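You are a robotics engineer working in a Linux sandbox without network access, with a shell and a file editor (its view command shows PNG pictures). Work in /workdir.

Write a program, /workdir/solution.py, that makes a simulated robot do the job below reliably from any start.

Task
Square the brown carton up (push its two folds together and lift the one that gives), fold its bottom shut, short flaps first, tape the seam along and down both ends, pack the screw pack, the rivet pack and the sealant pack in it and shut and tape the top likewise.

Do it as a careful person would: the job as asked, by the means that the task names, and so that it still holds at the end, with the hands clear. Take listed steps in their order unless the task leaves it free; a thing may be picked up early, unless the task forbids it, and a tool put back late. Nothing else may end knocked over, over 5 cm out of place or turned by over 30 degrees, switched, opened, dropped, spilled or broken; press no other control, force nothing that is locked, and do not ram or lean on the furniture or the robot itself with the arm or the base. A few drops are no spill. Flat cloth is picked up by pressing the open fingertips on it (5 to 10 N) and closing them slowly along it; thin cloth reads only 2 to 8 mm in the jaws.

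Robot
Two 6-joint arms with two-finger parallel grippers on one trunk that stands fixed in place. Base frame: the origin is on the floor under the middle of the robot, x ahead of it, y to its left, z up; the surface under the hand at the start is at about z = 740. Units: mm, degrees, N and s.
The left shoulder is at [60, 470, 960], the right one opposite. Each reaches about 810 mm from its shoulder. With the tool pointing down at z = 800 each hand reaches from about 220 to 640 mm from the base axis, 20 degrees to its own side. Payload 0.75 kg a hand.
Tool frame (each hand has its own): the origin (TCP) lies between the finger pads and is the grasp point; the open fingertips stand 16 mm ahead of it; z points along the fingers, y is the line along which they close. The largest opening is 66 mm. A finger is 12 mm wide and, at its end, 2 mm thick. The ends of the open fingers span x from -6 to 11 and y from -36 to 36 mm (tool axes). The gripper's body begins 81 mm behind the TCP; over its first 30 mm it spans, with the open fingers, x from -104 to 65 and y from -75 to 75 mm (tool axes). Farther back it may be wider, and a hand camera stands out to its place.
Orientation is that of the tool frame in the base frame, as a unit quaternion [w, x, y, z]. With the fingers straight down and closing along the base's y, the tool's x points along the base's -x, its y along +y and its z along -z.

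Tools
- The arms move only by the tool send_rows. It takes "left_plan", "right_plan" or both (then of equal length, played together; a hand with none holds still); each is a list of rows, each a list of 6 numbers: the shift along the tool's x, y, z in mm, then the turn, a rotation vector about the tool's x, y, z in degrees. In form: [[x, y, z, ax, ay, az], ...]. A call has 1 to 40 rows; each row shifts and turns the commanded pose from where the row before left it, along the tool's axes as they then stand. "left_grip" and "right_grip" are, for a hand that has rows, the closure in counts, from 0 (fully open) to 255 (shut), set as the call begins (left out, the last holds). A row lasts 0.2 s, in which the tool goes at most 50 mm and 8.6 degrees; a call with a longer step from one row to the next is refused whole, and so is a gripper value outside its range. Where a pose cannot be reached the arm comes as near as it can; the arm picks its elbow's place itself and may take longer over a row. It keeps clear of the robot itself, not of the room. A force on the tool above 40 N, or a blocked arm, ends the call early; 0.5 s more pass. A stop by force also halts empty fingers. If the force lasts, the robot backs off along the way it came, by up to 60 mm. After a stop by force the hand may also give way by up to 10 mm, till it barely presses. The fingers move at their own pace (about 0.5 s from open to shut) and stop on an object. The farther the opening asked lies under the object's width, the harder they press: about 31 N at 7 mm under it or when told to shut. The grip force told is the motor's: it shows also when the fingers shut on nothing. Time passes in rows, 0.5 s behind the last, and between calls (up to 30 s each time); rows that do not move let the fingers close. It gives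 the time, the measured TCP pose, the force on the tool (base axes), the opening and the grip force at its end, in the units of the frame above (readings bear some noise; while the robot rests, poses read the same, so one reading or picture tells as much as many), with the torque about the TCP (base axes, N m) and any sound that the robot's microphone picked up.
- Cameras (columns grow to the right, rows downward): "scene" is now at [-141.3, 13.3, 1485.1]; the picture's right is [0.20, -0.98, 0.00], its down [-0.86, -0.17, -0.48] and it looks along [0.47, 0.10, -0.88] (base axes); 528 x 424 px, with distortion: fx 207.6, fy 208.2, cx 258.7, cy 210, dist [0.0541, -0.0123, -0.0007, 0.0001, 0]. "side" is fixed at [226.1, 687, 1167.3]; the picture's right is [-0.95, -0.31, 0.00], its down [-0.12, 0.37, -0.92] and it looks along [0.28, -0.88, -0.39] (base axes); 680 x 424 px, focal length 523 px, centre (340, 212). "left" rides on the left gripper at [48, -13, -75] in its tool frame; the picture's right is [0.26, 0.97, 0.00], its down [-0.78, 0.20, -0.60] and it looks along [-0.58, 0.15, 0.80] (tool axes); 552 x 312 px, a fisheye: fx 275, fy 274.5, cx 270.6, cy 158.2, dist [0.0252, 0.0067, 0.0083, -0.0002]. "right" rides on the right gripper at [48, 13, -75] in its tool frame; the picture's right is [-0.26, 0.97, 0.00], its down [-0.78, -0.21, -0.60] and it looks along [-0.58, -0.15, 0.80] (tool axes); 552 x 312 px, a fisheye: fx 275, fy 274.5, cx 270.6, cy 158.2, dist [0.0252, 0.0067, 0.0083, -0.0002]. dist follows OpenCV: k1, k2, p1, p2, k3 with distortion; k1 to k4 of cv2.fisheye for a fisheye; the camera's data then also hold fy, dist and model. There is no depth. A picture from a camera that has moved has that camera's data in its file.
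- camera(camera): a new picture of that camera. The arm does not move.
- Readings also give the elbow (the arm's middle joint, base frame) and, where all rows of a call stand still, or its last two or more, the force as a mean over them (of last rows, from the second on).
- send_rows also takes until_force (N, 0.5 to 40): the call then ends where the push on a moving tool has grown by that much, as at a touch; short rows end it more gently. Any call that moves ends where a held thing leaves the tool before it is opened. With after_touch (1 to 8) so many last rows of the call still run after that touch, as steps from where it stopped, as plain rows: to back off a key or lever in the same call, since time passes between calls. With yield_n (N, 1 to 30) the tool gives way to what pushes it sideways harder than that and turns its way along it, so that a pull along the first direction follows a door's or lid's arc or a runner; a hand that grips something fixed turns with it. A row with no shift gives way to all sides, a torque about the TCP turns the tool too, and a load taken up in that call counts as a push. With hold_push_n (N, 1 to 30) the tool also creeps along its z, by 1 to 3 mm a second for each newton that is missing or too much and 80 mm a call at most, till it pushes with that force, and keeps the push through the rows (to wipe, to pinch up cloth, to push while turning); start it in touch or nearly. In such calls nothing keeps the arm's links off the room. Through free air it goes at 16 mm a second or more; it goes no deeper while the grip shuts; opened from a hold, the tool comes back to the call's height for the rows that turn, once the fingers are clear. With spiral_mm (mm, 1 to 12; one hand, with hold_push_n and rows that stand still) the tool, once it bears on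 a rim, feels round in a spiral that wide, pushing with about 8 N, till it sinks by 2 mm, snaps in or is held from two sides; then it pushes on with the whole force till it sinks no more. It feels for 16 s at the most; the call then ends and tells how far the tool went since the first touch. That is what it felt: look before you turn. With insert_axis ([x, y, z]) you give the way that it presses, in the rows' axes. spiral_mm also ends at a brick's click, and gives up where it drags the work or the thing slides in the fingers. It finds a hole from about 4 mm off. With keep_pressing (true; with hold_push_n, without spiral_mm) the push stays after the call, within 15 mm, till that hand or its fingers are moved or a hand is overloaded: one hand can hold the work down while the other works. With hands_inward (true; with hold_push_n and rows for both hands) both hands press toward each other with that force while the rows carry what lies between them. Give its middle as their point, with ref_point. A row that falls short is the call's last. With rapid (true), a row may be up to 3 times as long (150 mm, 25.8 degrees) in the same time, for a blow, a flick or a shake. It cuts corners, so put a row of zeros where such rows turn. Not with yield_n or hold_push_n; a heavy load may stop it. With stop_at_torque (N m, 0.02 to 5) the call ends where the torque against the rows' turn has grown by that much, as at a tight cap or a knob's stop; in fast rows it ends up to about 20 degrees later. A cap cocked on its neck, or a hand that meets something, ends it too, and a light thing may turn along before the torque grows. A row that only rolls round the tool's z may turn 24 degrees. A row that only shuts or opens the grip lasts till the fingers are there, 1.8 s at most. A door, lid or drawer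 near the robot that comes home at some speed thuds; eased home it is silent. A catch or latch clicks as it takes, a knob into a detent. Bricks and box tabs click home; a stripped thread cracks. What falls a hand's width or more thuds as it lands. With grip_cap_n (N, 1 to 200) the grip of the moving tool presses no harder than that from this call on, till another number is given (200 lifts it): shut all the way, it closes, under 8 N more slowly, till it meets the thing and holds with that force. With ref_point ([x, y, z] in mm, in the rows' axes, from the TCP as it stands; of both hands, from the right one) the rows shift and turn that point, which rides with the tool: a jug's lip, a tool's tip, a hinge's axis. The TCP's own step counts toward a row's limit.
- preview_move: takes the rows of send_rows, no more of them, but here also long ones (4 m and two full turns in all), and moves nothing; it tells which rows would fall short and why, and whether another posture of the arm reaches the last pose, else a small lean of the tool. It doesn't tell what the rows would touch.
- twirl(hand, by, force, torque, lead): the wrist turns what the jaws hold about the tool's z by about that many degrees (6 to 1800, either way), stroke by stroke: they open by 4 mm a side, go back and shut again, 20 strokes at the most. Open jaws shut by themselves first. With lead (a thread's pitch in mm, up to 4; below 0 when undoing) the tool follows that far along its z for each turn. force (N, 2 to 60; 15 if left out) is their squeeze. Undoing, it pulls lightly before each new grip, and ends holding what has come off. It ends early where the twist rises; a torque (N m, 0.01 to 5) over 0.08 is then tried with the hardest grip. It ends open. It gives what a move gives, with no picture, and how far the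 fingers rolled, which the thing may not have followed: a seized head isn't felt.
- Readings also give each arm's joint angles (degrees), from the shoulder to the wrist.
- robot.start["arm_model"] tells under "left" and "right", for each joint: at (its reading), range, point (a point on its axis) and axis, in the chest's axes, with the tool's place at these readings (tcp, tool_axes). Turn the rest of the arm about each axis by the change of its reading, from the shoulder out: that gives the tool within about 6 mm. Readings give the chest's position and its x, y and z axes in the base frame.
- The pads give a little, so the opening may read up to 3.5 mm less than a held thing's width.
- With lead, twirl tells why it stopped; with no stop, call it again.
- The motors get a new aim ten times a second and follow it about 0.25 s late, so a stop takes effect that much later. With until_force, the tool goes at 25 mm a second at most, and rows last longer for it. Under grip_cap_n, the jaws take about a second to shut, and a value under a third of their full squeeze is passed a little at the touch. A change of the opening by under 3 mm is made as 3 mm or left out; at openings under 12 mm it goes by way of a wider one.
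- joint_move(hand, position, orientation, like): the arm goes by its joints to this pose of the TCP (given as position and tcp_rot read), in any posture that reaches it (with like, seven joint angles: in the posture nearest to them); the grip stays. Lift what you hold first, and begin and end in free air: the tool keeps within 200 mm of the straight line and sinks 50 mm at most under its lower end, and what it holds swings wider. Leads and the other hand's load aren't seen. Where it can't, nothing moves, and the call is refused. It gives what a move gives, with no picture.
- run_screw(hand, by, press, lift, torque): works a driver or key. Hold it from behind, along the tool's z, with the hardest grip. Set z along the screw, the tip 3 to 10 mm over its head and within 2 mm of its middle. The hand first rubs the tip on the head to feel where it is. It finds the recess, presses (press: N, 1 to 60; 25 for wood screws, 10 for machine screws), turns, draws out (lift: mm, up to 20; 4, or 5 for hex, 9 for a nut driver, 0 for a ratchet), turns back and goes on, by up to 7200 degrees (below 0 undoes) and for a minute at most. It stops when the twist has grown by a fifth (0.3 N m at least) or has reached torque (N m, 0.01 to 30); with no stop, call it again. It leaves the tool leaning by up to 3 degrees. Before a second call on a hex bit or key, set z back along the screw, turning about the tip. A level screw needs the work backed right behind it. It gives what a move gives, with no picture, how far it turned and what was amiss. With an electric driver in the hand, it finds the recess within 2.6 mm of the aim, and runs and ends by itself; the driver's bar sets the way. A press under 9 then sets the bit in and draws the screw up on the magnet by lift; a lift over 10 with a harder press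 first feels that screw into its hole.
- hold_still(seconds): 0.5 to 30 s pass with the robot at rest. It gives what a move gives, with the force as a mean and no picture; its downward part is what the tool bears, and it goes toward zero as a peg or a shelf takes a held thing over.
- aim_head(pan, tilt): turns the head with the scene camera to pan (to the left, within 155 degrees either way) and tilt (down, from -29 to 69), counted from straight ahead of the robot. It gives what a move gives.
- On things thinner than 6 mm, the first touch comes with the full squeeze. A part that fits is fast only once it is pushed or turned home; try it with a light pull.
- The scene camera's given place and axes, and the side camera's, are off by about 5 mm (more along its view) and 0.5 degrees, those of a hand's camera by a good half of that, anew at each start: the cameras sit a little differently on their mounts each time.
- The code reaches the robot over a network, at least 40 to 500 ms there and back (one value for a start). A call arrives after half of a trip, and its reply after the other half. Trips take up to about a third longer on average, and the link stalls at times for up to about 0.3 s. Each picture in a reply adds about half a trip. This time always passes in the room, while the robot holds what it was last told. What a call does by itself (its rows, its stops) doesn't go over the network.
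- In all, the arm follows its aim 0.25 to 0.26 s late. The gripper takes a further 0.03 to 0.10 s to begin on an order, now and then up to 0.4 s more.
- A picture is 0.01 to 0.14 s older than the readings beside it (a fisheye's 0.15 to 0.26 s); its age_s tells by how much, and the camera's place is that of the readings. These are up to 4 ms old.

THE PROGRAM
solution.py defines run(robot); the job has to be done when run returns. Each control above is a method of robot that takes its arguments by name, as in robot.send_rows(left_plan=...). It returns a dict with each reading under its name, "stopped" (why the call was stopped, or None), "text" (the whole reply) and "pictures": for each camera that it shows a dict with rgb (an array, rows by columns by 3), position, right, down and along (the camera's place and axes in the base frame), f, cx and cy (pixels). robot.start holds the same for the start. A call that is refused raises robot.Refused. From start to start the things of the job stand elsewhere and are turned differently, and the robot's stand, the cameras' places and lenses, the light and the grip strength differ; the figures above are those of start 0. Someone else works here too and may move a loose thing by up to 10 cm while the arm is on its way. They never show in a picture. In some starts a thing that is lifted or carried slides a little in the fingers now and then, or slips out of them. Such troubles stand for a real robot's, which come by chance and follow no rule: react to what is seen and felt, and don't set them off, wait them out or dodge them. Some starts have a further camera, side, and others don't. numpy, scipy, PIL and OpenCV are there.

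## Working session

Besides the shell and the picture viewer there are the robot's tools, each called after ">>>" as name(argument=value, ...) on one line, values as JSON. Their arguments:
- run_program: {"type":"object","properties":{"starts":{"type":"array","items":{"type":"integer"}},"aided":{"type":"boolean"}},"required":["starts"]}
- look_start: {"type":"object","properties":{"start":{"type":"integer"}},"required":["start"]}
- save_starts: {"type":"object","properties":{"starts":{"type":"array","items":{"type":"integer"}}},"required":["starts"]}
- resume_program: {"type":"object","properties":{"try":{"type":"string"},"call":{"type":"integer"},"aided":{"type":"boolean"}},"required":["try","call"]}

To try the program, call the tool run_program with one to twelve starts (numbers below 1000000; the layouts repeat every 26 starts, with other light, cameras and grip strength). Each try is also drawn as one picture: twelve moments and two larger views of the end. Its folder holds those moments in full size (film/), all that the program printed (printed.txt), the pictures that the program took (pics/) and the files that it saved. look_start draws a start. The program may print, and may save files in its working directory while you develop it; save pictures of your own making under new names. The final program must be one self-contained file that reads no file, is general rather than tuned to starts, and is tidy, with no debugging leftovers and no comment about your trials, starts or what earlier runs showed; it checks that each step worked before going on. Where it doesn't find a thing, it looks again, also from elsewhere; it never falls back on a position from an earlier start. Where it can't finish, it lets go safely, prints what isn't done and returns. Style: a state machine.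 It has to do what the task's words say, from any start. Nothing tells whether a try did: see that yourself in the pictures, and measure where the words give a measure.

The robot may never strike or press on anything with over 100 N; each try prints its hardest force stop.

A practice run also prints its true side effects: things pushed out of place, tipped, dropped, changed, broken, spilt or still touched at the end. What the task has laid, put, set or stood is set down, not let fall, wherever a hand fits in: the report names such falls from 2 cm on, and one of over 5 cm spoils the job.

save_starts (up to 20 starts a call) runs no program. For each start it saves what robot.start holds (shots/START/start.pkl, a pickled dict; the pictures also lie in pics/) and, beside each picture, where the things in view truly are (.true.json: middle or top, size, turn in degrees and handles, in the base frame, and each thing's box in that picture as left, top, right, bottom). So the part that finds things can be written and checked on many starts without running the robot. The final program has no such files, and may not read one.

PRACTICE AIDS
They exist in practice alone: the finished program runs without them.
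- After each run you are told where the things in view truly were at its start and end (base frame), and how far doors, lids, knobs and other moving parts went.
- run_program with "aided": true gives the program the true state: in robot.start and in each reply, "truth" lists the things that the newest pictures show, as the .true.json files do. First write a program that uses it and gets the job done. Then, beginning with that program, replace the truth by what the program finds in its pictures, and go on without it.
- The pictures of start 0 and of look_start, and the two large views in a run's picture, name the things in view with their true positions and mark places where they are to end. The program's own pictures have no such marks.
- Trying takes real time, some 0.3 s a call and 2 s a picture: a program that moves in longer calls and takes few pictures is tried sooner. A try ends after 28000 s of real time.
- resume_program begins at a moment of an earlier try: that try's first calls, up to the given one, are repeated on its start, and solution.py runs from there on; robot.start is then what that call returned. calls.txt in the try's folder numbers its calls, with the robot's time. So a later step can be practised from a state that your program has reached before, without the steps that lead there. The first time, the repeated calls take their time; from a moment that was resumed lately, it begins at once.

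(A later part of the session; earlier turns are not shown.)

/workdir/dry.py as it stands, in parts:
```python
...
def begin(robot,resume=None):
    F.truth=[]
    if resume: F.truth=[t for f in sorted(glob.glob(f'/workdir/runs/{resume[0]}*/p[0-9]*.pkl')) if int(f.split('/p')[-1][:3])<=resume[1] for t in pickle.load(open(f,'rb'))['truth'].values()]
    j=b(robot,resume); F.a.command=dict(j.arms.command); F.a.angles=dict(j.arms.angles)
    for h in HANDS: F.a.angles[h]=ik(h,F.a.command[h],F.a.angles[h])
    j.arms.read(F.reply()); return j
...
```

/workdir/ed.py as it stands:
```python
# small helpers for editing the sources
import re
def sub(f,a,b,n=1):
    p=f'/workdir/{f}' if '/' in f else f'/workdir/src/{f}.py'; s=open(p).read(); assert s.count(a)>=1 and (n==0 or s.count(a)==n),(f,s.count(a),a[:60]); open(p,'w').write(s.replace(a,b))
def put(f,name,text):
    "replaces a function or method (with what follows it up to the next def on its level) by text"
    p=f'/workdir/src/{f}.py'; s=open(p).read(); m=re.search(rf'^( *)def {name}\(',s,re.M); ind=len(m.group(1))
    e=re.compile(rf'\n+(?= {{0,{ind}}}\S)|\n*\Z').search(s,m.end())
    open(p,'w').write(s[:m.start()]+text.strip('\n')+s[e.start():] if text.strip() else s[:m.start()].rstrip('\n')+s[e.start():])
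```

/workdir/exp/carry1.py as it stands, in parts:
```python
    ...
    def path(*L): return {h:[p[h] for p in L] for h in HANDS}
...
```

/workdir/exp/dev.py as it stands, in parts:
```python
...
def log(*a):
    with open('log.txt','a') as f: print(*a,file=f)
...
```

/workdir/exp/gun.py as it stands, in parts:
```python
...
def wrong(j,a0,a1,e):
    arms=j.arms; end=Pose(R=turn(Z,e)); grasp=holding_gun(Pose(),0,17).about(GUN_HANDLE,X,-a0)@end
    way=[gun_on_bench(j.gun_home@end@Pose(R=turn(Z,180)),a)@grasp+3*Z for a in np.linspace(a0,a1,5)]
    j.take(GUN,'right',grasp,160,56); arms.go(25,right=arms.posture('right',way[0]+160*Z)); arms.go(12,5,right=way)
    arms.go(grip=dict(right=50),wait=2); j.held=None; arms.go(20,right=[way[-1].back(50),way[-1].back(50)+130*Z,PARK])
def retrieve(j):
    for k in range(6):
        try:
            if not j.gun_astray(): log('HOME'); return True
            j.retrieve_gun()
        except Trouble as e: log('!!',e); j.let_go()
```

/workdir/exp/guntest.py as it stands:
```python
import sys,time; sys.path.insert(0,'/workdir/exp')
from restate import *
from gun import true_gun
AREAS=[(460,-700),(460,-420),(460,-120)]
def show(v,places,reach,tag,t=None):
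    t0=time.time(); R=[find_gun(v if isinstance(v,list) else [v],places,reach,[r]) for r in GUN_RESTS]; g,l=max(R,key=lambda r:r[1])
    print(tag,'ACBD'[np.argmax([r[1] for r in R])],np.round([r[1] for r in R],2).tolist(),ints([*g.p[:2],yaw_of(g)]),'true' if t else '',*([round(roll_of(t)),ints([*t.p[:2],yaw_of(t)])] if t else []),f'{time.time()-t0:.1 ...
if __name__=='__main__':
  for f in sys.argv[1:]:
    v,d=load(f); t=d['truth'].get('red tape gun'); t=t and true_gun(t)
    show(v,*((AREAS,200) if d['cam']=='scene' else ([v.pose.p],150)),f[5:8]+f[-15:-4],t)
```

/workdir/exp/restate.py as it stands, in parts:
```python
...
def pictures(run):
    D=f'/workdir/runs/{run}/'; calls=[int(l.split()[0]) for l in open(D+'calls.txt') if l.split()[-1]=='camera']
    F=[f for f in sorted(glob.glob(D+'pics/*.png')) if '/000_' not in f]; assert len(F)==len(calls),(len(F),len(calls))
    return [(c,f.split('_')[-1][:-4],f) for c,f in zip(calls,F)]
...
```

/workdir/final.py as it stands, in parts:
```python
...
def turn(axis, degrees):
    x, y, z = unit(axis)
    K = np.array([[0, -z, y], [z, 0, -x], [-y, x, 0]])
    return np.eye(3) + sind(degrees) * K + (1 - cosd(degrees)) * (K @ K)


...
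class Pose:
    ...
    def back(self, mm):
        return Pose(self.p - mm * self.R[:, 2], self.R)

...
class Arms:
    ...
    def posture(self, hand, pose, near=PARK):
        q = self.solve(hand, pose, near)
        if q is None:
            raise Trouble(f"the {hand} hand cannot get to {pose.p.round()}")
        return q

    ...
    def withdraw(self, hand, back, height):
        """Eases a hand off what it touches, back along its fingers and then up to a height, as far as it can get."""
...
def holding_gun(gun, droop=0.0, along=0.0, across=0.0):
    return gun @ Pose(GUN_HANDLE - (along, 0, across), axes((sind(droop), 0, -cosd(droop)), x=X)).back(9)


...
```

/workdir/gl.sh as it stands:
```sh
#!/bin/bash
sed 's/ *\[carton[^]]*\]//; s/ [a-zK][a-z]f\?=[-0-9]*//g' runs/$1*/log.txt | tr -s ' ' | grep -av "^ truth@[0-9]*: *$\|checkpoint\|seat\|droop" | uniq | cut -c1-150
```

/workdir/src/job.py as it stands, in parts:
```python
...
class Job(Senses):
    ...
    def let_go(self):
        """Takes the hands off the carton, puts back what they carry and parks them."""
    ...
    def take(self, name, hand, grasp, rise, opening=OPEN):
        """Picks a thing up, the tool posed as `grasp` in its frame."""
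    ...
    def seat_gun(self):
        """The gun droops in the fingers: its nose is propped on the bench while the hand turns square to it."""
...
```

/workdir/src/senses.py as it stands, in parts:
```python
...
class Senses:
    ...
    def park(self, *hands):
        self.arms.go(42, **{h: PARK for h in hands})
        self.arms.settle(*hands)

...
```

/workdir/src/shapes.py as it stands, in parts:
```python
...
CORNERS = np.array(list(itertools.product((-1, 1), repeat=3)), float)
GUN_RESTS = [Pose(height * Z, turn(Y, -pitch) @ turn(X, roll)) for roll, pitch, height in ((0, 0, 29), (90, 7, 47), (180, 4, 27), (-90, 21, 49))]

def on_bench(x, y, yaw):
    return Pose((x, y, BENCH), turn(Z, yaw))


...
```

```bash
cd /workdir && cat src/arms.py src/flaps.py
```

```text
# ---------------------------------------------------------------- moving the arms

OPEN, SHUT = 66.0, 0.0
GENTLY, HARDEST = 18, 200                           # caps on the grip's force
PARK = vec(0, -15, 85, 0, 95, 0)
FINGERTIP = vec(3, 0, 16)
STIFFNESS = vec(1.4, 4.2, 3.5, 1.15, 2.6, 0.5)      # N m for each degree that a joint gives way
FRICTION = vec(0.25, 0.7, 0.55, 0.25, 0.3, 0.4)     # degrees by which a joint trails its command
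MOST_TRIM = vec(4, 2, 2, 3, 2, 3)


class Trouble(Exception):
    """A step cannot be done as planned."""


def check(condition, otherwise):
    if not condition:
        raise Trouble(otherwise)


def tip_at(point, R):
    """Tool pose that puts the middle between the fingertips at a point."""
    return Pose(np.asarray(point, float) - R @ FINGERTIP, R)


def sag(hand, q):
    """Degrees by which the joints give way under the part of the arm's weight that the motors do not make up for."""
    elbow, wrist, tool = arm_points(hand, q)
    return (joint_torques(hand, q, tool.pushing(3 * Z).pushing(4 * Z, wrist).wrench)
            + joint_torques(hand, q, tool.pushing(5 * Z, elbow).wrench) * (0, 1, 0, 0, 0, 0)) / STIFFNESS


def in_rows(aims, longest):
    """The aims, each a pose for every hand, with more put between those that are too far apart for one row."""
    rows = aims[:1]
    for a, b in zip(aims, aims[1:]):
        steps = [a[h].inv() @ b[h] for h in a]
        count = 1 + int(max(max(np.linalg.norm(s.p) / longest, np.linalg.norm(rotvec(s.R)) / 8.5) for s in steps))
        rows += [{h: a[h].toward(b[h], k / count) for h in a} for k in range(1, count)] + [b]
    return rows


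class Arms:
    """Moves the tools to true poses: the joints' zero errors, friction and give are made up for in the commands."""

    def __init__(self, robot):
        self.robot = robot
        self.zero, self.give, self.drift = ({h: np.zeros(6) for h in HANDS} for _ in range(3))
        self.friction, self.opening, self.trim = {h: FRICTION for h in HANDS}, {h: OPEN for h in HANDS}, {}
        self.read(robot.start)
        self.command, self.goal, self.unsettled = {}, {}, set()
        self.resume(*HANDS)

    def read(self, reply):
        self.angles = {h: np.delete(np.array(reply[h + "_joint angles"], float), 2) for h in HANDS}
        self.force = {h: np.array(reply[h + "_contact_force"], float) for h in HANDS}
        self.width = {h: reply[h + "_gripper_width"] for h in HANDS}
        self.stopped = reply.get("stopped")
        self.heard = " ".join(line for line in reply.get("text", "").splitlines() if "heard" in line)

    def joints(self, hand):
        """The true joint angles."""
        return self.angles[hand] + self.zero[hand]

    def at(self, hand):
        return arm_points(hand, self.joints(hand))[2]

    def aim(self, hand):
        return arm_points(hand, self.goal[hand])[2]

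    def off(self, hand):
        return self.at(hand).p - self.aim(hand).p

    def miss(self, hand):
        return np.linalg.norm(self.off(hand))

    def parked(self, hand):
        return np.abs(self.goal[hand] - PARK).max() < 5

    def solve(self, hand, pose, near, margin=2.0):
        """The joint angles within their ranges that reach a pose and are nearest to `near`; None if there are none."""
        options = [wrap(q - self.zero[hand]) for q in postures(hand, pose)]
        for q in options:
            roll = near[5] + wrap(q[5] - near[5])
            q[5] = np.clip(roll, -172.5, 172.5) if abs(roll) < 190 else q[5]    # the last joint may stop a little short
        options = [q + self.zero[hand] for q in options if (q > JOINT_LOW + margin).all() and (q < JOINT_HIGH - margin).all()]
        return min(options, key=lambda q: np.abs(q - near).sum(), default=None)

    def posture(self, hand, pose, near=PARK):
        q = self.solve(hand, pose, near)
        if q is None:
            raise Trouble(f"the {hand} hand cannot get to {pose.p.round()}")
        return q

    def leg(self, now, goals, step, swing):
        """Joint angles, row by row, that take the hands to their next waypoints together.

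        A pose is approached along a straight line, a set of joint angles by turning the joints evenly."""
        count = 1
        while True:
            rows, worst = {}, 0.0
            for h, goal in goals.items():
                rows[h], q = [], now[h]
                begin = before = arm_points(h, q)[2]
                for share in np.arange(1, count + 1) / count:
                    if isinstance(goal, Pose):
                        pose = begin.toward(goal, share)
                        after = self.solve(h, pose, q)
                        if after is None or count > 60 and np.abs(after - q).max() > 60:
                            raise Trouble(f"the {h} hand cannot get to {goal.p.round()}")
                    else:
                        after = now[h] + share * (goal - now[h])
                        pose = arm_points(h, after)[2]
                    worst = max(worst, np.linalg.norm(pose.p - before.p) / step, np.abs(after - q).max() / 15,
                                np.linalg.norm(rotvec(before.R.T @ pose.R)) / swing)
                    rows[h].append(after)
                    q, before = after, pose
            if worst <= 1.02:
                return rows
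            count = int(np.ceil(count * worst))

    def plan(self, paths, step, swing):
        """The poses to command, row by row, for the hands' waypoints; and the goal, give and drift at their end."""
        now, give, drift = ({h: state[h] for h in paths} for state in (self.goal, self.give, self.drift))
        lines = {h: [] for h in paths}
        for k in range(max(map(len, paths.values()), default=0)):
            goals = {h: path[min(k, len(path) - 1)] for h, path in paths.items()}
            for h, rows in self.leg(now, goals, step, swing).items():
                wanted = joint_torques(h, rows[-1], getattr(goals[h], "wrench", Pose.wrench)) / STIFFNESS + self.trim.get(h, 0)
                for share, q in zip(np.arange(1, len(rows) + 1) / len(rows), rows):
                    now[h], drift[h] = q, np.clip(drift[h] + (q - now[h]), -1, 1)
                    q = q + give[h] + share * (wanted - give[h]) + drift[h] * self.friction[h] + sag(h, q) - self.zero[h]
                    q[2] = max(q[2], UPPER_BEND + 6)
                    lines[h].append(arm_points(h, np.clip(q, JOINT_LOW + 0.5, JOINT_HIGH - 0.5))[2])
                give[h] = wanted
        return lines, (now, give, drift)

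    def move(self, step=35.0, swing=7.0, grip=None, squeeze=HARDEST, wait=0, trim=None, **paths):
        """Sends the hands along their waypoints; `grip` gives openings in mm. False if the move was cut short."""
        self.trim = trim or {}
        lines, ends = self.plan({h: p if isinstance(p, list) else [p] for h, p in paths.items()}, step, swing)
        grips = {h + "_grip": int(round(255 * (1 - opening / OPEN))) for h, opening in (grip or {}).items()}
        grips.update(dict(grip_cap_n=squeeze) if grip else {})
        self.opening.update(grip or {})
        still = {h: self.command[h] for h in grip or {}}
        queue = [{**still, **dict(zip(lines, poses))} for poses in zip(*lines.values())]
        queue += (queue[-1:] or [still]) * max(wait, not queue)
        heard = ""
        for _ in range(20):
            queue = in_rows([{h: self.command[h] for h in queue[0]}, *queue], min(2 * step + 5, 49))
            steps = {h: [a[h].inv() @ b[h] for a, b in zip(queue, queue[1:41])] for h in queue[0]}
            reply = self.robot.send_rows(**grips, **{h + "_plan": [[*s.p.tolist(), *rotvec(s.R).tolist()] for s in steps[h]] for h in steps})
            self.read(reply)
            self.heard = heard = heard + self.heard
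            if self.stopped or "out of reach" in reply["text"]:
                self.resume(*[h for h in HANDS if h in steps or h in str(self.stopped)])
                brushed = re.search(r"row (\d+) \((left|right) hand\): the held thing left", reply["text"])
                if not brushed or self.opening[brushed[2]] == SHUT:
                    return False
                queue = queue[min(int(brushed[1]), len(queue) - 1):]
                continue
            self.command.update(queue[:41][-1])
            queue = queue[41:]
            if not queue:
                for state, end in zip((self.goal, self.give, self.drift), ends):
                    state.update(end)
                return True
        return False

    def go(self, *limits, **more):
        """A move that has to get to its end. A wrist that has caught at its straight pose is sent on from there."""
        done = self.move(*limits, **more)
        ends = {h: more[h][-1] if isinstance(more[h], list) else more[h] for h in HANDS if h in more}
        free = {h: q for h, q in ends.items() if not isinstance(q, Pose)}
        for again in range(5):
            if done and all(np.abs(self.joints(h) - q).max() < 25 for h, q in free.items()):
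                return self.settle(*free) if again else None
            check(not self.stopped and len(free) == len(ends), "an arm was stopped on its way")
            self.resume(*free)
            done = self.move(*limits, **free)
        raise Trouble("a wrist does not come round")

    def resume(self, *hands):
        """Takes up from where the hands have been left, which is somewhat below their commands."""
        for hand in hands:
            q = self.goal[hand] = self.joints(hand)
            self.command[hand], self.give[hand] = arm_points(hand, q + 0.6 * sag(hand, q) - self.zero[hand])[2], np.zeros(6)
            self.unsettled.add(hand)

    def withdraw(self, hand, back, height):
        """Eases a hand off what it touches, back along its fingers and then up to a height, as far as it can get."""
        pose, way = self.aim(hand).back(back), [self.goal[hand]]
        rise = max(height - pose.p[2], 0)
        for goal in (pose.back(-back / 2), *[pose + up * Z for up in np.linspace(0, rise, 2 + int(rise / 38))]):
            q = self.solve(hand, goal, way[-1])
            if q is not None and np.abs(q - way[-1]).max() < 70:
                way.append(q)
        self.move(20, **{hand: way})

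    def steer(self, hand, pose, times=1):
        """Takes a hand to a pose close by; by what it has fallen short so far is added to the command."""
        for _ in range(times):
            trim = np.clip(self.trim.get(hand, 0) + self.goal[hand] - self.joints(hand), -MOST_TRIM, MOST_TRIM)
            self.go(12, 5, trim={hand: trim}, **{hand: pose})
            if self.miss(hand) < 3:
                break

    def settle(self, *hands):
        """In free air: comes up to the present aim from both sides, to learn the friction and what a stop has left in the command."""
        aims, errors = {h: self.goal[h] for h in hands if h in self.unsettled}, []
        for side in (1, -1) if aims else ():
            self.move(step=20, swing=4, **{h: [q + side * vec(2, -3, 3, 3, 3, 3), q] for h, q in aims.items()})
            errors.append({h: self.joints(h) - q for h, q in aims.items()})
        for h, q in aims.items():
            commanded = q + self.drift[h] * self.friction[h] + sag(h, q) - self.zero[h]
            self.command[h] = arm_points(h, commanded + (errors[0][h] + errors[1][h]) / 2)[2]
            self.friction[h] = np.clip(self.friction[h] + 0.35 * self.drift[h] * (errors[0][h] - errors[1][h]), 0, 2 * FRICTION)
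            self.unsettled.discard(h)
# ---------------------------------------------------------------- tool poses
# Frames of the carton have x along the seam to the right, y away from the robot and z up; `top` lies amid its upper opening.
# The left hand works the left short flap and the near long one, the right hand the other two.

OWN_SIDE = {"left": -1, "right": 1}
ROLLER, ROLLER_RADIUS = vec(141.5, -51, 0), 12.5      # these points are in the tape gun's frame
AT_WALL = END + BOARD / 2 + ROLLER_RADIUS
GUN_HANDLE, GUN_BALANCE, GUN_WEIGHT = vec(-43, -17.9, -2), vec(20, 0, 0), 4.5
PAD_TWIST = 3.5                                       # degrees of the gun's twist that prise the fingers apart by 1 mm


def slanted(hand, tilt, camera_side=-X):
    """A tool that points down and leans out over its own end of the carton."""
    return axes((-OWN_SIDE[hand] * sind(tilt), 0, -cosd(tilt)), x=camera_side)


def touching(frame, point, R, force=(0, 0, 0)):
    """Tool pose with the fingertips exerting a force at a point, all given in a frame."""
    return (frame @ tip_at(point, R)).pushing(frame.R @ force, frame @ point)


def on_pack(pack, pitch=0, lean=0, roll=0):
    """The jaws close across a pack; the tool is pitched along it, and leans across it where that is the only way to reach."""
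    R = turn(X, lean) @ turn(Y, pitch) @ turn(Z, roll) @ axes(-Z, x=X)
    return pack @ Pose(max(22, 17 + abs(lean) / 3) * Z - R @ (3, 0, 9), R)


def before_taking(pose):
    """From here the hand's camera sees what the tool is to take."""
    return pose + 70 * Z + 35 * unit(pose.R[:, 0] * (1, 1, 0))


def on_flat(point, yaw, force=(0, 0, 0), hand="right"):
    """A hand's fingertips on a point of the flat carton, the tool leaning toward its shoulder."""
    out = (point - SHOULDER[hand]) * (1, 1, 0)
    tilt = np.interp(np.linalg.norm(out), (480, 720), (5, 45))
    return touching(Pose(), point, turn(np.cross(out, Z), tilt) @ turn(Z, yaw) @ axes(-Z, x=-X), force)


def on_left_fold(flat, gap=0.0, height=0.0, tilt=36, force=(0, 0, 0)):
    """One of the left hand's fingertips rests on the bench; the other, a board's thickness above, meets the fold at its crease."""
    return touching(flat, vec(-END - 2 - gap, 0, 2.7 + height), slanted("left", tilt, -Y), force)


def on_right_fold(flat, corner, tilt, force=0.0, gap=0.0):
    """The sides of the right hand's fingers bear on the fold that rises, pushing along the carton's diagonal."""
    fold, R = vec(END, 0, 4) + (np.interp(corner, (20, 80), (168, 175)) + gap) * vec(cosd(corner), 0, sind(corner)), slanted("right", tilt, X)
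    contact = vec(np.interp(corner, (20, 60), (-5, -7)), 0, np.interp(corner, (20, 60), (9, 0)))
    return (flat @ Pose(fold - R @ contact, R)).pushing(-force * flat.R @ vec(cosd(corner / 2), 0, sind(corner / 2)))


def pinching(carton, x=25, tilt=20):
    """The right hand holds the far flap from above."""
    return carton.pose() @ Pose(85 * carton.across() + (x, BOARD / 2, RIM + 36), slanted("right", tilt, X))


def on_left_wall(carton, gap=0.0):
    wall = carton.top() @ Pose(-120 * X, turn(Z, carton.corner - 90))
    return touching(wall, vec(-BOARD - 2 - gap, -40, -20), turn(Z, 45 - carton.corner / 2) @ slanted("left", 80))


def on_short_flap(top, hand, angle, y=0.0, tilt=None, gap=4.0, force=0.0):
    s = OWN_SIDE[hand]
    along, inward = vec(-s * sind(angle), 0, cosd(angle)), vec(-s * cosd(angle), 0, -sind(angle))
    point = vec(s * END, y, 0) + np.interp(angle, (45, 90), (73, 56)) * along - gap * inward
    return touching(top, point, slanted(hand, tilt or 48 - angle / 6), force * inward)


def on_long_flap(top, hand, angle, spread=0.0, force=0.0, out=80.0):
    """With the fingers spread, only the outer one bears on the flap."""
    s = OWN_SIDE[hand]
    along, inward = vec(0, -s * sind(angle), cosd(angle)), vec(0, -s * cosd(angle), -sind(angle))
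    point = vec(s * out, s * (SIDE - spread / 2), BOARD) + np.interp(angle, (20, 80), (66, 54)) * along - 6 * inward
    return touching(top, point, slanted(hand, 35), force * inward)


def forking(top, hand, angle, force=0.0):
    """The jaws lie on both faces of the long flap, and the inner finger bears on the short flap."""
    s = OWN_SIDE[hand]
    point = vec(s * (END - 45 * sind(angle)), s * SIDE, 7 + 45 * cosd(angle) - 10 * (angle < 0))
    return touching(top, point, slanted(hand, 50), -force * Z)


def bending(top, hand, angle, loose=0.0, force=0.0):
    """The fork turned in about the long flap's crease; a loose one reaches deeper and keeps its inner finger at the wall."""
    s = OWN_SIDE[hand]
    fork = forking(top, hand, 90 + 8 * loose * ramp(angle, 45, 25)) + s * 4 * loose * top.R[:, 1]
    return fork.about(top @ (0, s * SIDE, BOARD), top.R[:, 0], s * angle).pushing(-force * Z)


def on_near_flap(top):
    return touching(top, vec(-93, -SIDE, 42), slanted("left", 50))


def on_far_corner(top, height=0.0, force=0.0):
    """The left hand lies low behind the seam and holds the shut carton down."""
    return touching(top, vec(-95, 58, 12.4 + height), turn(Z, -34) @ slanted("left", 70), -force * Z)


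def on_end_wall(place, hand, y, z, roll, gap=0.0, force=0.0):
    s = OWN_SIDE[hand]
    R = turn(Z, -max(s, 0) * (2 + gap / 4)) @ turn(Y, -5 * s) @ turn(X, roll) @ axes(-s * X, x=-Z)
    return touching(place, vec(s * (END + 3 + gap), y, z), R, -s * force * X)


def by_end_wall(top, hand, gap, height, force=0.0):
    s = OWN_SIDE[hand]
    return touching(top, vec(s * (END + 5 + gap), 0, height - 30), slanted(hand, 42 + 12 * s), -s * force * X)


def holding_gun(gun, droop=0.0, along=0.0, across=0.0):
    return gun @ Pose(GUN_HANDLE - (along, 0, across), axes((sind(droop), 0, -cosd(droop)), x=X)).back(9)


def propping_gun(angle, droop=0.0, height=0.0):
    """The gun points down toward the right shoulder at an angle, with its nose at a height over the bench."""
    handle = SHOULDER["right"] * (1, 1, 0) + turn(Z, -5) @ (500, 0, BENCH + 197 * sind(angle) + 25 * cosd(angle) + height)
    gun = Pose(handle, turn(Z, 175) @ turn(Y, angle)) @ Pose(-GUN_HANDLE)
    return holding_gun(gun, droop)


def laying_gun(angle, along):
    """The gun, held near the end of its handle, is raised by an angle about its nose, which rests on the bench."""
    lying = Pose(SHOULDER["right"] * (1, 1, 0) + turn(Z, -8) @ (415, 0, BENCH + 29), turn(Z, 172))
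    return holding_gun(lying.about(lying @ (154, 0, -27), lying.R[:, 1], angle), angle / 2, along)


def rolling(top, seat, twist, x, z, lean, push=(0, 0)):
    """The gun's roller lies across the seam at x, z over the shut flaps and pushes along x and z; its handle leans to the left."""
    R, roller = top.R @ axes(-Y, x=(sind(lean), 0, -cosd(lean))), top @ (x, 0, z + 1.5 * BOARD)
    gun = Pose(roller - R @ ROLLER, R)
    tool = holding_gun(gun, *seat).about(gun @ GUN_HANDLE, R[:, 2], twist)
    return tool.pushing(GUN_WEIGHT * Z, gun @ GUN_BALANCE).pushing(top.R @ (push[0], 0, push[1]), roller)


def roller_height(top, tool, seat, twist):
    gun = tool @ holding_gun(Pose(), *seat).inv()
    return (gun.about(gun @ GUN_HANDLE, gun.R[:, 2], -twist) @ ROLLER - top.p)[2] - 1.5 * BOARD
```

```bash
cd /workdir && ls runs/122*/ | tail -12; ./gl.sh 122 | tail -30
```

```text
p630_scene.png
p634_right.pkl
p634_right.png
p638_left.pkl
p638_left.png
p642_right.pkl
p642_right.png
p646_right.pkl
p646_right.png
pics
printed.txt
solution.py
 gun [465 -597 -170 0 61]
 truth@510: [gun 473 -597 769 y-168 t0]
 gun [467 -596 -170 0 61]
 truth@511: [gun 473 -597 769 y-168 t0]
 close tap [470 -597 769 -169] err [0 0 -1] moved [2 0] fit 0.93 0.93
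 close tap [470 -597 769 -169] err [0 0 -1] moved [0 0] fit 0.93 0.94
#522 t1056 R[508 -570 1000] e[0 0 0] a0 F[0 0 0] w0 stopped in row 15 (right hand): the held thing left the tool
!! the tape gun has not come along
 gun [590 -625 -171 -180 36]
 gun [590 -625 -172 -180 44]
 gun [487 -595 -175 -180 70]
 gun [486 -595 -175 -180 69]
 close tap [484 -592 767 -177] err [-1 3 -2] moved [-2 2] fit 0.78 0.78
 close tap [486 -593 767 -176] err [1 2 -1] moved [2 -1] fit 0.46 0.46
 truth@571: [gun 480 -613 807 y-163 t101]
 gun [598 -725 138 0 8]
 gun [766 -776 -18 -90 8]
 gun [339 -570 139 90 10]
 gun [455 -608 -76 0 15]
!! the tape gun is not to be seen
 gun [722 -816 -54 -90 7]
 gun [769 -777 -18 90 11]
 gun [279 -629 -180 -90 12]
 gun [485 -602 -125 0 16]
!! the tape gun is not to be seen
 gun [767 -762 -6 -90 8]
 gun [765 -776 -6 90 8]
 gun [281 -620 176 -90 12]
 gun [491 -597 -125 0 15]
!! the tape gun is not to be seen
```

```bash
cd /workdir && python3 - <<'X'
from ed import *
sub('shapes',"""GUN_RESTS = [Pose(height * Z, turn(Y, -pitch) @ turn(X, roll)) for roll, pitch, height in ((0, 0, 29), (90, 7, 47), (180, 4, 27), (-90, 21, 49))]""",
"""GUN_RESTS = [Pose(height * Z, turn(Y, -pitch) @ turn(X, roll))      # the ways in which the gun can lie, the first on its side plate
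             for roll, pitch, height in ((0, 0, 29), (90, 7, 47), (180, 4, 27), (-90, 21, 49), (-90, -49, 87))]""")
sub('exp/guntest.py',"'ACBD'","'ACBDE'")
X
ls runs/122*/p5[6-9]* runs/122*/p6[01]* | grep pkl | xargs -n1 basename | tr '\n' ' '; python3 exp/guntest.py $(ls runs/122*/p57*.pkl runs/122*/p58*.pkl runs/122*/p59*.pkl)
```

```text
p561_right.pkl p564_right.pkl p571_scene.pkl p574_scene.pkl p577_right.pkl p580_scene.pkl p584_right.pkl p588_left.pkl p592_right.pkl p596_right.pkl p599_scene.pkl p602_right.pkl p605_scene.pkl p609_right.pkl p613_left.pkl p617_right.pkl 122/p571_scene A [0.0, 0.0, 0.0, 0.0, 0.0] [380 -445 18] true 90 [477 -613 -163] 5.8s
122/p574_scene E [0.23, 0.29, 0.27, 0.27, 0.44] [418 -615 -152] true -90 [418 -613 -154] 7.1s
122/p577_right A [0.0, 0.0, 0.0, 0.0, 0.0] [647 -676 78] true -90 [418 -613 -154] 2.6s
122/p580_scene E [0.23, 0.31, 0.29, 0.26, 0.44] [422 -618 -150] true -90 [418 -613 -154] 7.6s
122/p584_right A [0.0, 0.0, 0.0, 0.0, 0.0] [668 -677 66] true -90 [418 -613 -154] 2.5s
1222/p588_left A [0.0, 0.0, 0.0, 0.0, 0.0] [509 -379 -42]  2.0s
122/p592_right E [0.2, 0.17, 0.0, 0.16, 0.56] [420 -615 -152] true -90 [418 -613 -154] 2.6s
122/p596_right A [0.27, 0.0, 0.0, 0.26, 0.21] [457 -607 -79] true -90 [418 -613 -154] 2.7s
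122/p599_scene E [0.23, 0.28, 0.06, 0.27, 0.45] [418 -615 -152] true -90 [418 -613 -154] 6.7s
```

```bash
cd /workdir && cat solution.py; cat exp/geo.py | head -80; cat exp/restate.py
```

```text
import sys; sys.path.insert(0,'/workdir/exp')
from gun import *
def run(robot):
    j=begin(robot,('114_start262',215)); j.arms.opening['right']=0; j.arms.opening['left']=66; j.robot.quiet=True; j.let_go()
    if not retrieve(j): return
    j.see_carton(upper=SPRUNG)
    for k in (3,0,1,4,5,2):
        log('DROP',k); drop(j,k)
        if not retrieve(j): return
# offline geometry: hand and carton models, clearances, drawing
import sys; sys.path.insert(0,'/workdir/exp')
from dev import *
import itertools
def hexa(a,b):
    "two rectangles (z,x0,x1,y0,y1)"
    return np.array([(x,y,r[0]) for r in (a,b) for x in r[1:3] for y in r[3:5]],float)
def boxp(P,h): return P@(np.array([(x,y,z) for z in(-1,1) for x in(-1,1) for y in(-1,1)])*vec(*h))
EDGES=[(i,k) for i in range(8) for k in range(i) if bin(i^k).count('1')==1]
def hand_parts(hand,w):
    P={}; g=w/2
    for s,n in((1,'+'),(-1,'-')):
        r=[(16,-2,10,s*g,s*(g+2)),(-21,-14,17,s*(g+3.7),s*(g+15.5)),(-72,-24,26,s*(g+8),s*(g+34))]
        P['tip'+n]=hexa(r[0],r[1]); P['fing'+n]=hexa(r[1],r[2])
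    P['rail']=hexa((-77,-30,30,-62,62),(-98,-32,32,-62,62))
    P['motor']=hexa((-98,-36,20,-22,22),(-135,-36,20,-22,22))
    P['d405']=boxp(Pose((-87.4,0,-115),turn(Y,25)),(21,21,13))
    P['arm405']=hexa((-112,-70,-36,-15,15),(-140,-80,-36,-15,15))
    P['eye']=boxp(MOUNT[hand]@Pose((0,0,-10)),(12,12,10))
    P['wrist']=hexa((-135,-25,25,-28,28),(-215,-25,25,-28,28))
    return P
def cloud(c,n=5):
    t=np.linspace(0,1,n); W=np.array([[(a if i&4 else 1-a)*(b if i&2 else 1-b)*(d if i&1 else 1-d) for i in range(8)] for a in t for b in t for d in t]); return W@c
def carton_parts(B,th=90,**fl):
    "B: centre of tube; x along long wall, y to the top flaps, z front->back wall. fl: lb rb fb Kb lt rt ft Kt flap angles"
    e=vec(cosd(th),0,sind(th)); n=vec(sind(th),0,-cosd(th)); P={}
    for k,c,al,out,L,piv in(('f',-85*e,X,-Z,120,50.4),('K',85*e,X,Z,120,50.4),('l',-120*X,e,-n,85,46.8),('r',120*X,e,n,85,46.8)):
        W=Pose(c+1.8*out,np.column_stack([np.cross(Y,out),Y,out])); P[k+'w']=(B@W,vec(L,piv,1.8))
        for s,m in((-1,'b'),(1,'t')):
            P[k+m]=(B@W@Pose((0,s*piv,0),turn(X,-s*fl.get(k+m,0)))@Pose((0,s*43,0)),vec(L-3,43,1.8))
    return P
def sdf(pts,box):
    d=np.abs(box[0].inv()@pts)-box[1]; return np.linalg.norm(np.maximum(d,0),axis=1)+np.minimum(d.max(1),0)
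def clear(hand,T,w,parts,lim=12,skip=()):
    o=[]
    for n,c in hand_parts(hand,w).items():
        if n.rstrip('+-') in skip: continue
        p=T@cloud(c,7); d,k=min([(sdf(p,b).min(),k) for k,b in parts.items()]+[(p[:,2].min()-740,'bench'),(sdf(p,(Pose((-300,0,800)),vec(500,900,33))).min(),'table')])
        if d<lim: o.append(f'{n}/{k}:{d:.0f}')
    return ' '.join(o)
def wire(img,v,c,col,k=1):
    for i,m in EDGES:
        P=c[i]+np.linspace(0,1,8)[:,None]*(c[m]-c[i]); ok=((P-v.pose.p)@v.pose.R[:,2])>5
        if ok.sum()>1: cv2.polylines(img,[((v.project(P[ok])+.5)*k*16-8).astype(np.int32)],False,col,1,cv2.LINE_AA,4)
def big(v,k,gamma=1): return cv2.resize((255*(v.rgb[:,:,::-1]/255.)**gamma).astype(np.uint8),None,fx=k,fy=k,interpolation=cv2.INTER_CUBIC)
def rect(v,P,x0,x1,y0,y1,k=4,grid=10):
    x,y=np.meshgrid(np.arange(x0,x1,1/k),np.arange(y1,y0,-1/k)); px=v.project(P@np.stack([x,y,0*x],-1)).astype(np.float32)
    im=cv2.remap(np.ascontiguousarray(v.rgb[:,:,::-1]),px[...,0],px[...,1],cv2.INTER_CUBIC)
    for gx in range(int(np.ceil(x0/grid))*grid,x1,grid):
        for gy in range(int(np.ceil(y0/grid))*grid,y1,grid): cv2.circle(im,(int((gx-x0)*k),int((y1-gy)*k)),1,(0,255,0) if gx%50 or gy%50 else (255,0,255),-1)
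        if gx%(2*grid)==0: cv2.putText(im,str(gx),(int((gx-x0)*k)-10,12),0,.4,(0,255,255))
    for gy in range(int(np.ceil(y0/grid/2))*2*grid,y1,2*grid): cv2.putText(im,str(gy),(0,int((y1-gy)*k)+4),0,.4,(0,255,255))
    return im
from scipy.spatial import ConvexHull
def gap(A,B,n=6):
    "least distance between two dicts of convex corner sets (approx)"
    best=(1e9,'')
    for a,ca in A.items():
        p=cloud(ca,n) if len(ca)==8 else ca
        for b,cb in B.items():
            if np.linalg.norm(ca.mean(0)-cb.mean(0))>260: continue
            E=ConvexHull(cb).equations; best=min(best,((p@E[:,:3].T+E[:,3]).max(1).min().round(),a+'/'+b))
    return best
def placed(hand,T,w): return {k:T@c for k,c in hand_parts(hand,w).items()}
ROLL0=vec(141.5,-51,0)
def true_gun(j,say=True):
    "gun pose (origin: truth centre) from the truth, assuming little turn about the tool's x"
    t=j.robot.seen['red tape gun']; T=j.arms.at('right'); c=vec(*t['centre'])-3*X; h=vec(*t['handles'][0])-3*X
    s=np.sign((T.inv()@c)[0]+1e-9) if not hasattr(j,'eye') else j.eye
    def R(x): return T.R@turn(Z,x[1])@turn(X,x[2])@axes((sind(x[0]),0,-cosd(x[0])),y=-s*Y).T
    x=least_squares(lambda x:np.r_[R(x)@vec(-93.6,-17.9,0)-(h-c),np.degrees(np.arccos(R(x)[2,2]))-t['tilt'],x[2]*.3,x[1]*.03],[40,0,0]).x
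    G=Pose(c,R(x))
    if say:
        o=f'      gun al,z,x {x.round()} tcp {(G.inv()@T.p).round()}'
        if hasattr(j,'H'): g=j.H.inv()@G; o+=f' roller {(g@ROLL0).round()} lean {np.degrees(np.arctan2(g.R[0,0],-g.R[2,0])):.0f} axis {(g.R[[0,2],2]*57).round()}'
        log(o)
    return G
_BODY={}
def body(h,q,w):
    "spheres for an arm: centres, radii, names"
# rebuilds the job's state from a clean run's pictures: restate.py RUN_startN
import sys; sys.path.insert(0,'/workdir/exp')
from dev import *
def pictures(run):
    D=f'/workdir/runs/{run}/'; calls=[int(l.split()[0]) for l in open(D+'calls.txt') if l.split()[-1]=='camera']
    F=[f for f in sorted(glob.glob(D+'pics/*.png')) if '/000_' not in f]; assert len(F)==len(calls),(len(F),len(calls))
    return [(c,f.split('_')[-1][:-4],f) for c,f in zip(calls,F)]
def raw(f): return View(dict(json.load(open(f[:-3]+'json')),rgb=cv2.imread(f)[:,:,::-1]))
def read_joints(h,v): return min(postures(h,v.pose@MOUNT[h].inv()),key=lambda q:np.abs(q-PARK).sum())
def scene(f,err=np.zeros(6),hands=HANDS):
    v=raw(f); v.pose=nudge(v.pose,err); v.hide(b for h in hands for b in arm_balls(h,PARK,66)); return v
def handview(f,h,S):
    v=raw(f); v.pose=arm_points(h,read_joints(h,v)+S['zero'][h])[2]@S['mount'][h]; v.hidden[:]=~in_clear_view(np.dstack(np.indices(v.hidden.shape)[::-1])); return v
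def calibration(run):
    name=f'/workdir/runs/{run}/cal.pkl'
    if not os.path.exists(name):
        P=pictures(run); flat=search_flat(scene(P[0][2])); fit=Calibration(scene(P[1][2]),flat)
        for c,h,f in P[2:]:
            if h=='scene': break
            v=raw(f); q=read_joints(h,v); v.hidden[:]=~in_clear_view(np.dstack(np.indices(v.hidden.shape)[::-1])); fit.add(h,q,v)
        print('errors',np.round(fit.solve(),2))
        pickle.dump(dict(zero=fit.zero,mount=fit.mount,scene_error=fit.scene_error,flat=flat),open(name,'wb'))
    return pickle.load(open(name,'rb'))
def save(run,call,**more):
    S=calibration(run); zero=S.pop('zero')
    pickle.dump((call,({**S,'calibrated':True,**more},dict(zero=zero))),open(f'/workdir/runs/{run}/ck_{call}.pkl','wb'))
```

```bash
cd /workdir && cat >> exp/gun.py <<'X'
def standing(j,yaw=108,at=(480,-540)):
    a=j.arms; j.take(GUN,'right',holding_gun(Pose()),220,44); j.seat_gun()
    T=holding_gun(on_bench(*at,yaw)@GUN_RESTS[4],*j.seat)
    a.go(25,6,right=a.posture('right',T+100*Z,LEVEL)); a.go(8,right=T+2*Z)
    a.go(grip=dict(right=OPEN),wait=3); j.held=None
    a.go(15,right=T.back(70)); a.withdraw('right',0,1100); j.park('right')
X
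cat > solution.py <<'X'
import sys; sys.path.insert(0,'/workdir/exp')
from gun import *
def run(robot):
    j=begin(robot,('114_start262',215)); j.arms.opening['right']=0; j.arms.opening['left']=66; j.robot.quiet=True; j.let_go()
    if not retrieve(j): return
    for make in (standing,lambda j:wrong(j,0,80,0),lambda j:standing(j,70,(480,-600))):
        log('MAKE')
        try: make(j)
        except Trouble as e: log('!!',e); j.let_go()
        if not retrieve(j): return
X
./dry.py 2>&1 | tail -8
```

```text
t57 !! right table 6 lowest 810
t61 !! right table 6 lowest 810
dry ok, time 150
```

>>> resume_program(try="114_start262", call=215, aided=true)

```text
start 262: the program ran to its end; ended at 944 s after 234 calls; force stops 0; side effects: parcel screws is still touched; parcel rivets is still touched; parcel sealant is still touched; picture: runs/123_start262/film.png
truly, at the start (base frame, mm): brown carton middle [519.0, -160.0, 742.0], turned -111.0 degrees; screw pack middle [329.0, 69.0, 760.0], turned 140.0 degrees; brown carton inside top [478.0, -144.0, 828.0], turned -111.0 degrees; rivet pack middle [476.0, 123.0, 758.0], turned -118.0 degrees; sealant pack middle [469.0, 36.0, 757.0], turned -80.0 degrees; brown carton back bottom flap middle [372.0, -286.0, 752.0], turned to 0.0 degrees (shut 90.0, open 0.0); brown carton front bottom flap middle [432.0, -127.0, 742.0], turned to 0.0 degrees (shut 90.0, open 0.0); brown carton left bottom flap middle [448.0, -96.0, 749.0], turned to 0.0 degrees (shut 90.0, open 0.0); brown carton right bottom flap middle [363.0, -320.0, 745.0], turned to -0.0 degrees (shut 90.0, open 0.0); brown carton back wall middle [460.0, -319.0, 752.0], turned to 178.0 degrees (shut 90.0, open 0.0); brown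 carton left wall middle [532.0, -127.0, 749.0], turned to 2.0 degrees (shut 90.0, open 0.0); brown carton back top flap middle [548.0, -352.0, 752.0], turned to 0.0 degrees (shut 90.0, open 0.0); brown carton front top flap middle [607.0, -193.0, 742.0], turned to 0.0 degrees (shut 90.0, open 0.0); brown carton left top flap middle [616.0, -159.0, 749.0], turned to 0.0 degrees (shut 90.0, open 0.0)
truly, at the end (base frame, mm): brown carton middle [308.0, -180.0, 876.0], turned -74.0 degrees; screw pack middle [81.0, -92.0, 853.0], turned 90.0 degrees; brown carton inside top [392.0, -156.0, 921.0], turned -74.0 degrees; rivet pack middle [85.0, 87.0, 851.0], turned -90.0 degrees; sealant pack middle [81.0, -3.0, 850.0], turned -90.0 degrees; brown carton right bottom flap middle [416.0, -233.0, 924.0], turned to 88.9 degrees (shut 90.0, open 0.0); brown carton right wall middle [427.0, -275.0, 876.0], turned to 87.9 degrees (shut 90.0, open 0.0); brown carton front bottom flap middle [341.0, -170.0, 953.0], turned to 52.9 degrees (shut 90.0, open 0.0); brown carton back bottom flap middle [443.0, -146.0, 953.0], turned to 52.9 degrees (shut 90.0, open 0.0); brown carton right top flap middle [427.0, -275.0, 787.0], turned to 0.4 degrees (shut 90.0, open 0.0); red tape gun middle [479.0, -620.0, 769.0], turned 13.0 degrees
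truly, parts that move: brown carton back bottom flap turns from 90 (shut) to 0 (open) degrees: 0 at the start, 0 to 90.3 on the way, 52.9 at the end; brown carton front bottom flap turns from 90 (shut) to 0 (open) degrees: 0 at the start, 0 to 90.3 on the way, 52.9 at the end; brown carton left bottom flap turns from 90 (shut) to 0 (open) degrees: 0 at the start, 0 to 90 on the way, 88.9 at the end; brown carton right bottom flap turns from 90 (shut) to 0 (open) degrees: -0 at the start, -0 to 90 on the way, 88.9 at the end; brown carton back wall turns from 90 (shut) to 0 (open) degrees: 178 at the start, 92.1 to 178 on the way, 92.1 at the end; brown carton left wall turns from 90 (shut) to 0 (open) degrees: 2 at the start, 2 to 87.9 on the way, 87.9 at the end; brown carton back top flap turns from 90 (shut) to 0 (open) degrees: 0 at the start, 0 to 1.4 on the way, 0.6 at the end; brown carton front top flap turns from 90 (shut) to 0 (open) degrees: 0 at the start, 0 to 2 on the way, 1.4 at the end
```

```bash
cd /workdir && ./gl.sh 123 | tail -60
```

```text
 gun [476 -619 13 0 63]
 truth@270: [gun 480 -620 769 y13 t0]
 gun [475 -619 13 0 64]
 truth@271: [gun 480 -620 769 y13 t0]
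HOME
MAKE
 close tap [479 -620 769 12] err [2 0 -1] moved [4 -1] fit 0.91 0.91
 close tap [479 -620 769 13] err [2 0 0] moved [0 0] fit 0.87 0.87
#282 t577 R[440 -648 863] e[0 0 0] a0 F[3 -1 1] w0 stopped in row 8 (right hand): the held thing left the tool
!! the tape gun has not come along
 gun [466 -625 15 0 62]
HOME
MAKE
 close tap [469 -626 769 14] err [1 0 -1] moved [3 -1] fit 0.92 0.92
 close tap [467 -627 769 14] err [-1 -1 -1] moved [-3 -1] fit 0.91 0.91
 gun [495 -739 -143 -180 57]
 close tap [493 -738 767 -144] err [-1 1 -1] moved [-2 2] fit 0.86 0.85
 close tap [494 -737 767 -145] err [0 2 -2] moved [1 1] fit 0.46 0.46
 truth@327: [gun 479 -620 807 y-164 t101]
 gun [500 -592 -164 -90 58]
 gun [501 -592 -164 -90 57]
 close tap [503 -592 789 -163] err [1 0 0] moved [2 -1] fit 0.82 0.82
 close tap [502 -592 789 -163] err [0 0 0] moved [-1 0] fit 0.45 0.45
 truth@354: [gun 477 -615 798 y-164 t37]
 gun [465 -583 -166 0 61]
 truth@357: [gun 472 -582 769 y-165 t0]
 gun [464 -583 -166 0 61]
 truth@358: [gun 472 -582 769 y-165 t0]
 gun [467 -580 -167 0 60]
 truth@359: [gun 472 -582 769 y-165 t0]
 close tap [468 -583 769 -165] err [-1 -1 0] moved [2 -2] fit 0.91 0.91
 close tap [469 -583 769 -165] err [0 -1 0] moved [1 -1] fit 0.95 0.83
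 truth@376: [gun 478 -619 773 y13 t2]
 gun [473 -622 15 0 63]
 truth@379: [gun 478 -623 769 y15 t0]
 gun [473 -623 15 0 63]
 truth@380: [gun 478 -623 769 y15 t0]
HOME
MAKE
 close tap [476 -623 769 15] err [1 0 0] moved [3 -1] fit 0.91 0.92
 close tap [476 -623 769 15] err [1 0 0] moved [0 0] fit 0.85 0.84
!! the right hand cannot get to [ 401. -583. 868.]
 gun [479 -598 70 -90 73]
 close tap [484 -594 827 69] err [5 6 -1] moved [4 4] fit 0.77 0.77
 close tap [481 -598 827 71] err [2 2 1] moved [-3 -4] fit 0.73 0.73
 truth@423: [gun 492 -618 795 y-169 t37]
 gun [480 -598 175 0 58]
 truth@426: [gun 487 -599 769 y176 t0]
 gun [480 -598 174 0 57]
 truth@427: [gun 487 -599 769 y176 t0]
 gun [479 -598 175 0 58]
 truth@428: [gun 487 -599 769 y176 t0]
 close tap [484 -600 769 176] err [0 -1 0] moved [5 -2] fit 0.88 0.89
 close tap [483 -600 769 176] err [-1 -1 0] moved [-1 -1] fit 0.93 0.84
 truth@445: [gun 479 -621 771 y13 t2]
 gun [473 -619 13 0 63]
 truth@448: [gun 479 -620 769 y13 t0]
 gun [473 -618 13 0 63]
 truth@449: [gun 479 -620 769 y13 t0]
HOME
```

```bash
cd /workdir && python3 - <<'X'
import sys; sys.path.insert(0,'exp')
from restate import *
P=pictures('114_start266'); print([(c,h,f.split('/')[-1]) for c,h,f in P if 120<c<200])
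X
ls runs/114_start266/pics/000*; sed -n 125,185p runs/114_start266/calls.txt | awk '{printf "%s:%s:%s ",$1,$2,$3}'
```

```text
[(129, 'scene', '155_scene.png'), (130, 'scene', '156_scene.png'), (131, 'scene', '157_scene.png'), (132, 'scene', '158_scene.png'), (133, 'scene', '159_scene.png'), (134, 'scene', '160_scene.png'), (139, 'scene', '166_scene.png'), (140, 'scene', '167_scene.png'), (148, 'scene', '176_scene.png'), (149, 'scene', '177_scene.png'), (155, 'scene', '184_scene.png'), (156, 'scene', '185_scene.png'), (157, 'scene', '186_scene.png'), (158, 'scene', '187_scene.png'), (163, 'scene', '192_scene.png'), (164, 'scene', '193_scene.png'), (169, 'scene', '198_scene.png'), (170, 'scene', '199_scene.png'), (181, 'scene', '211_scene.png'), (190, 'scene', '221_scene.png'), (196, 'scene', '227_scene.png')]
runs/114_start266/pics/000_left.json
runs/114_start266/pics/000_left.png
runs/114_start266/pics/000_right.json
runs/114_start266/pics/000_right.png
runs/114_start266/pics/000_scene.json
runs/114_start266/pics/000_scene.png
runs/114_start266/pics/000_side.json
runs/114_start266/pics/000_side.png
125:248.6:s 126:249.7:s 127:251.3:s 128:256.9:s 129:257.2:s 130:259.0:s 131:260.9:s 132:262.7:s 133:263.3:s 134:263.8:s 135:267.3:s 136:269.8:s 137:274.8:s 138:278.2:s 139:278.5:s 140:279.1:s 141:284.3:s 142:287.4:s 143:290.8:s 144:293.3:s 145:298.4:s 146:299.9:s 147:301.5:s 148:301.8:s 149:302.4:s 150:307.9:s 151:311.2:s 152:314.0:s 153:316.4:s 154:321.6:s 155:321.9:s 156:322.5:s 157:323.0:s 158:323.6:s 159:327.4:s 160:330.0:s 161:335.6:s 162:339.2:s 163:339.5:s 164:340.0:s 165:343.5:s 166:346.1:s 167:348.7:s 168:351.9:s 169:352.2:s 170:352.7:s 171:357.8:s 172:359.6:s 173:361.0:s 174:369.8:s 175:371.2:s 176:375.1:s 177:384.0:s 178:387.5:s 179:389.7:s 180:393.8:s 181:394.3:s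 182:399.2:s 183:401.8:s 184:404.1:s 185:405.8:s 
```

```bash
cd /workdir && python3 - <<'X'
import cv2,numpy as np
D='runs/114_start266/pics/'
ims=[]
for n in ('160','166','176','184','192','198'):
    im=cv2.imread(D+n+'_scene.png')[90:290,170:430]; im=cv2.resize(im,None,fx=2.2,fy=2.2,interpolation=cv2.INTER_CUBIC); cv2.putText(im,n,(5,20),0,.7,(0,255,255),2); ims.append(im)
cv2.imwrite('v/a.png',np.vstack([np.hstack(ims[:3]),np.hstack(ims[3:])]))
X
```

```text
(no output)
```

View /workdir/v/a.png

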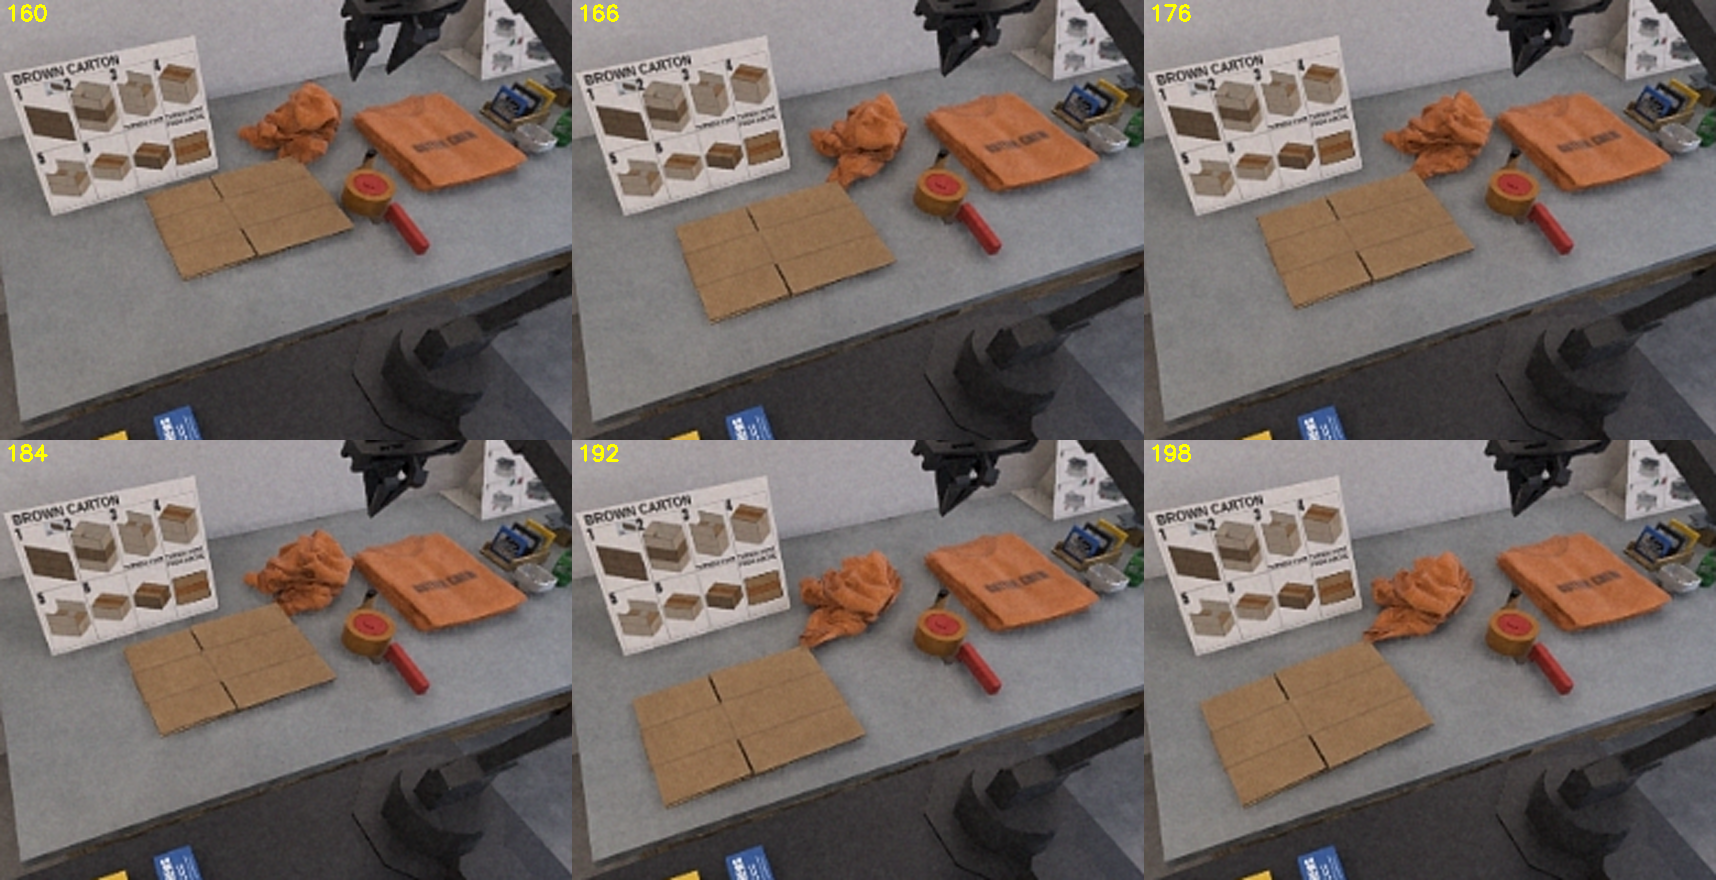

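```bash
cd /workdir && python3 - <<'X'
import cv2,numpy as np
D='runs/114_start266/pics/'
ims=[]
for n in ('211','221','227'):
    im=cv2.imread(D+n+'_scene.png')[90:290,170:430]; im=cv2.resize(im,None,fx=2.2,fy=2.2,interpolation=cv2.INTER_CUBIC); cv2.putText(im,n,(5,20),0,.7,(0,255,255),2); ims.append(im)
cv2.imwrite('v/a.png',np.hstack(ims[:3]))
X
```

```text
(no output)
```

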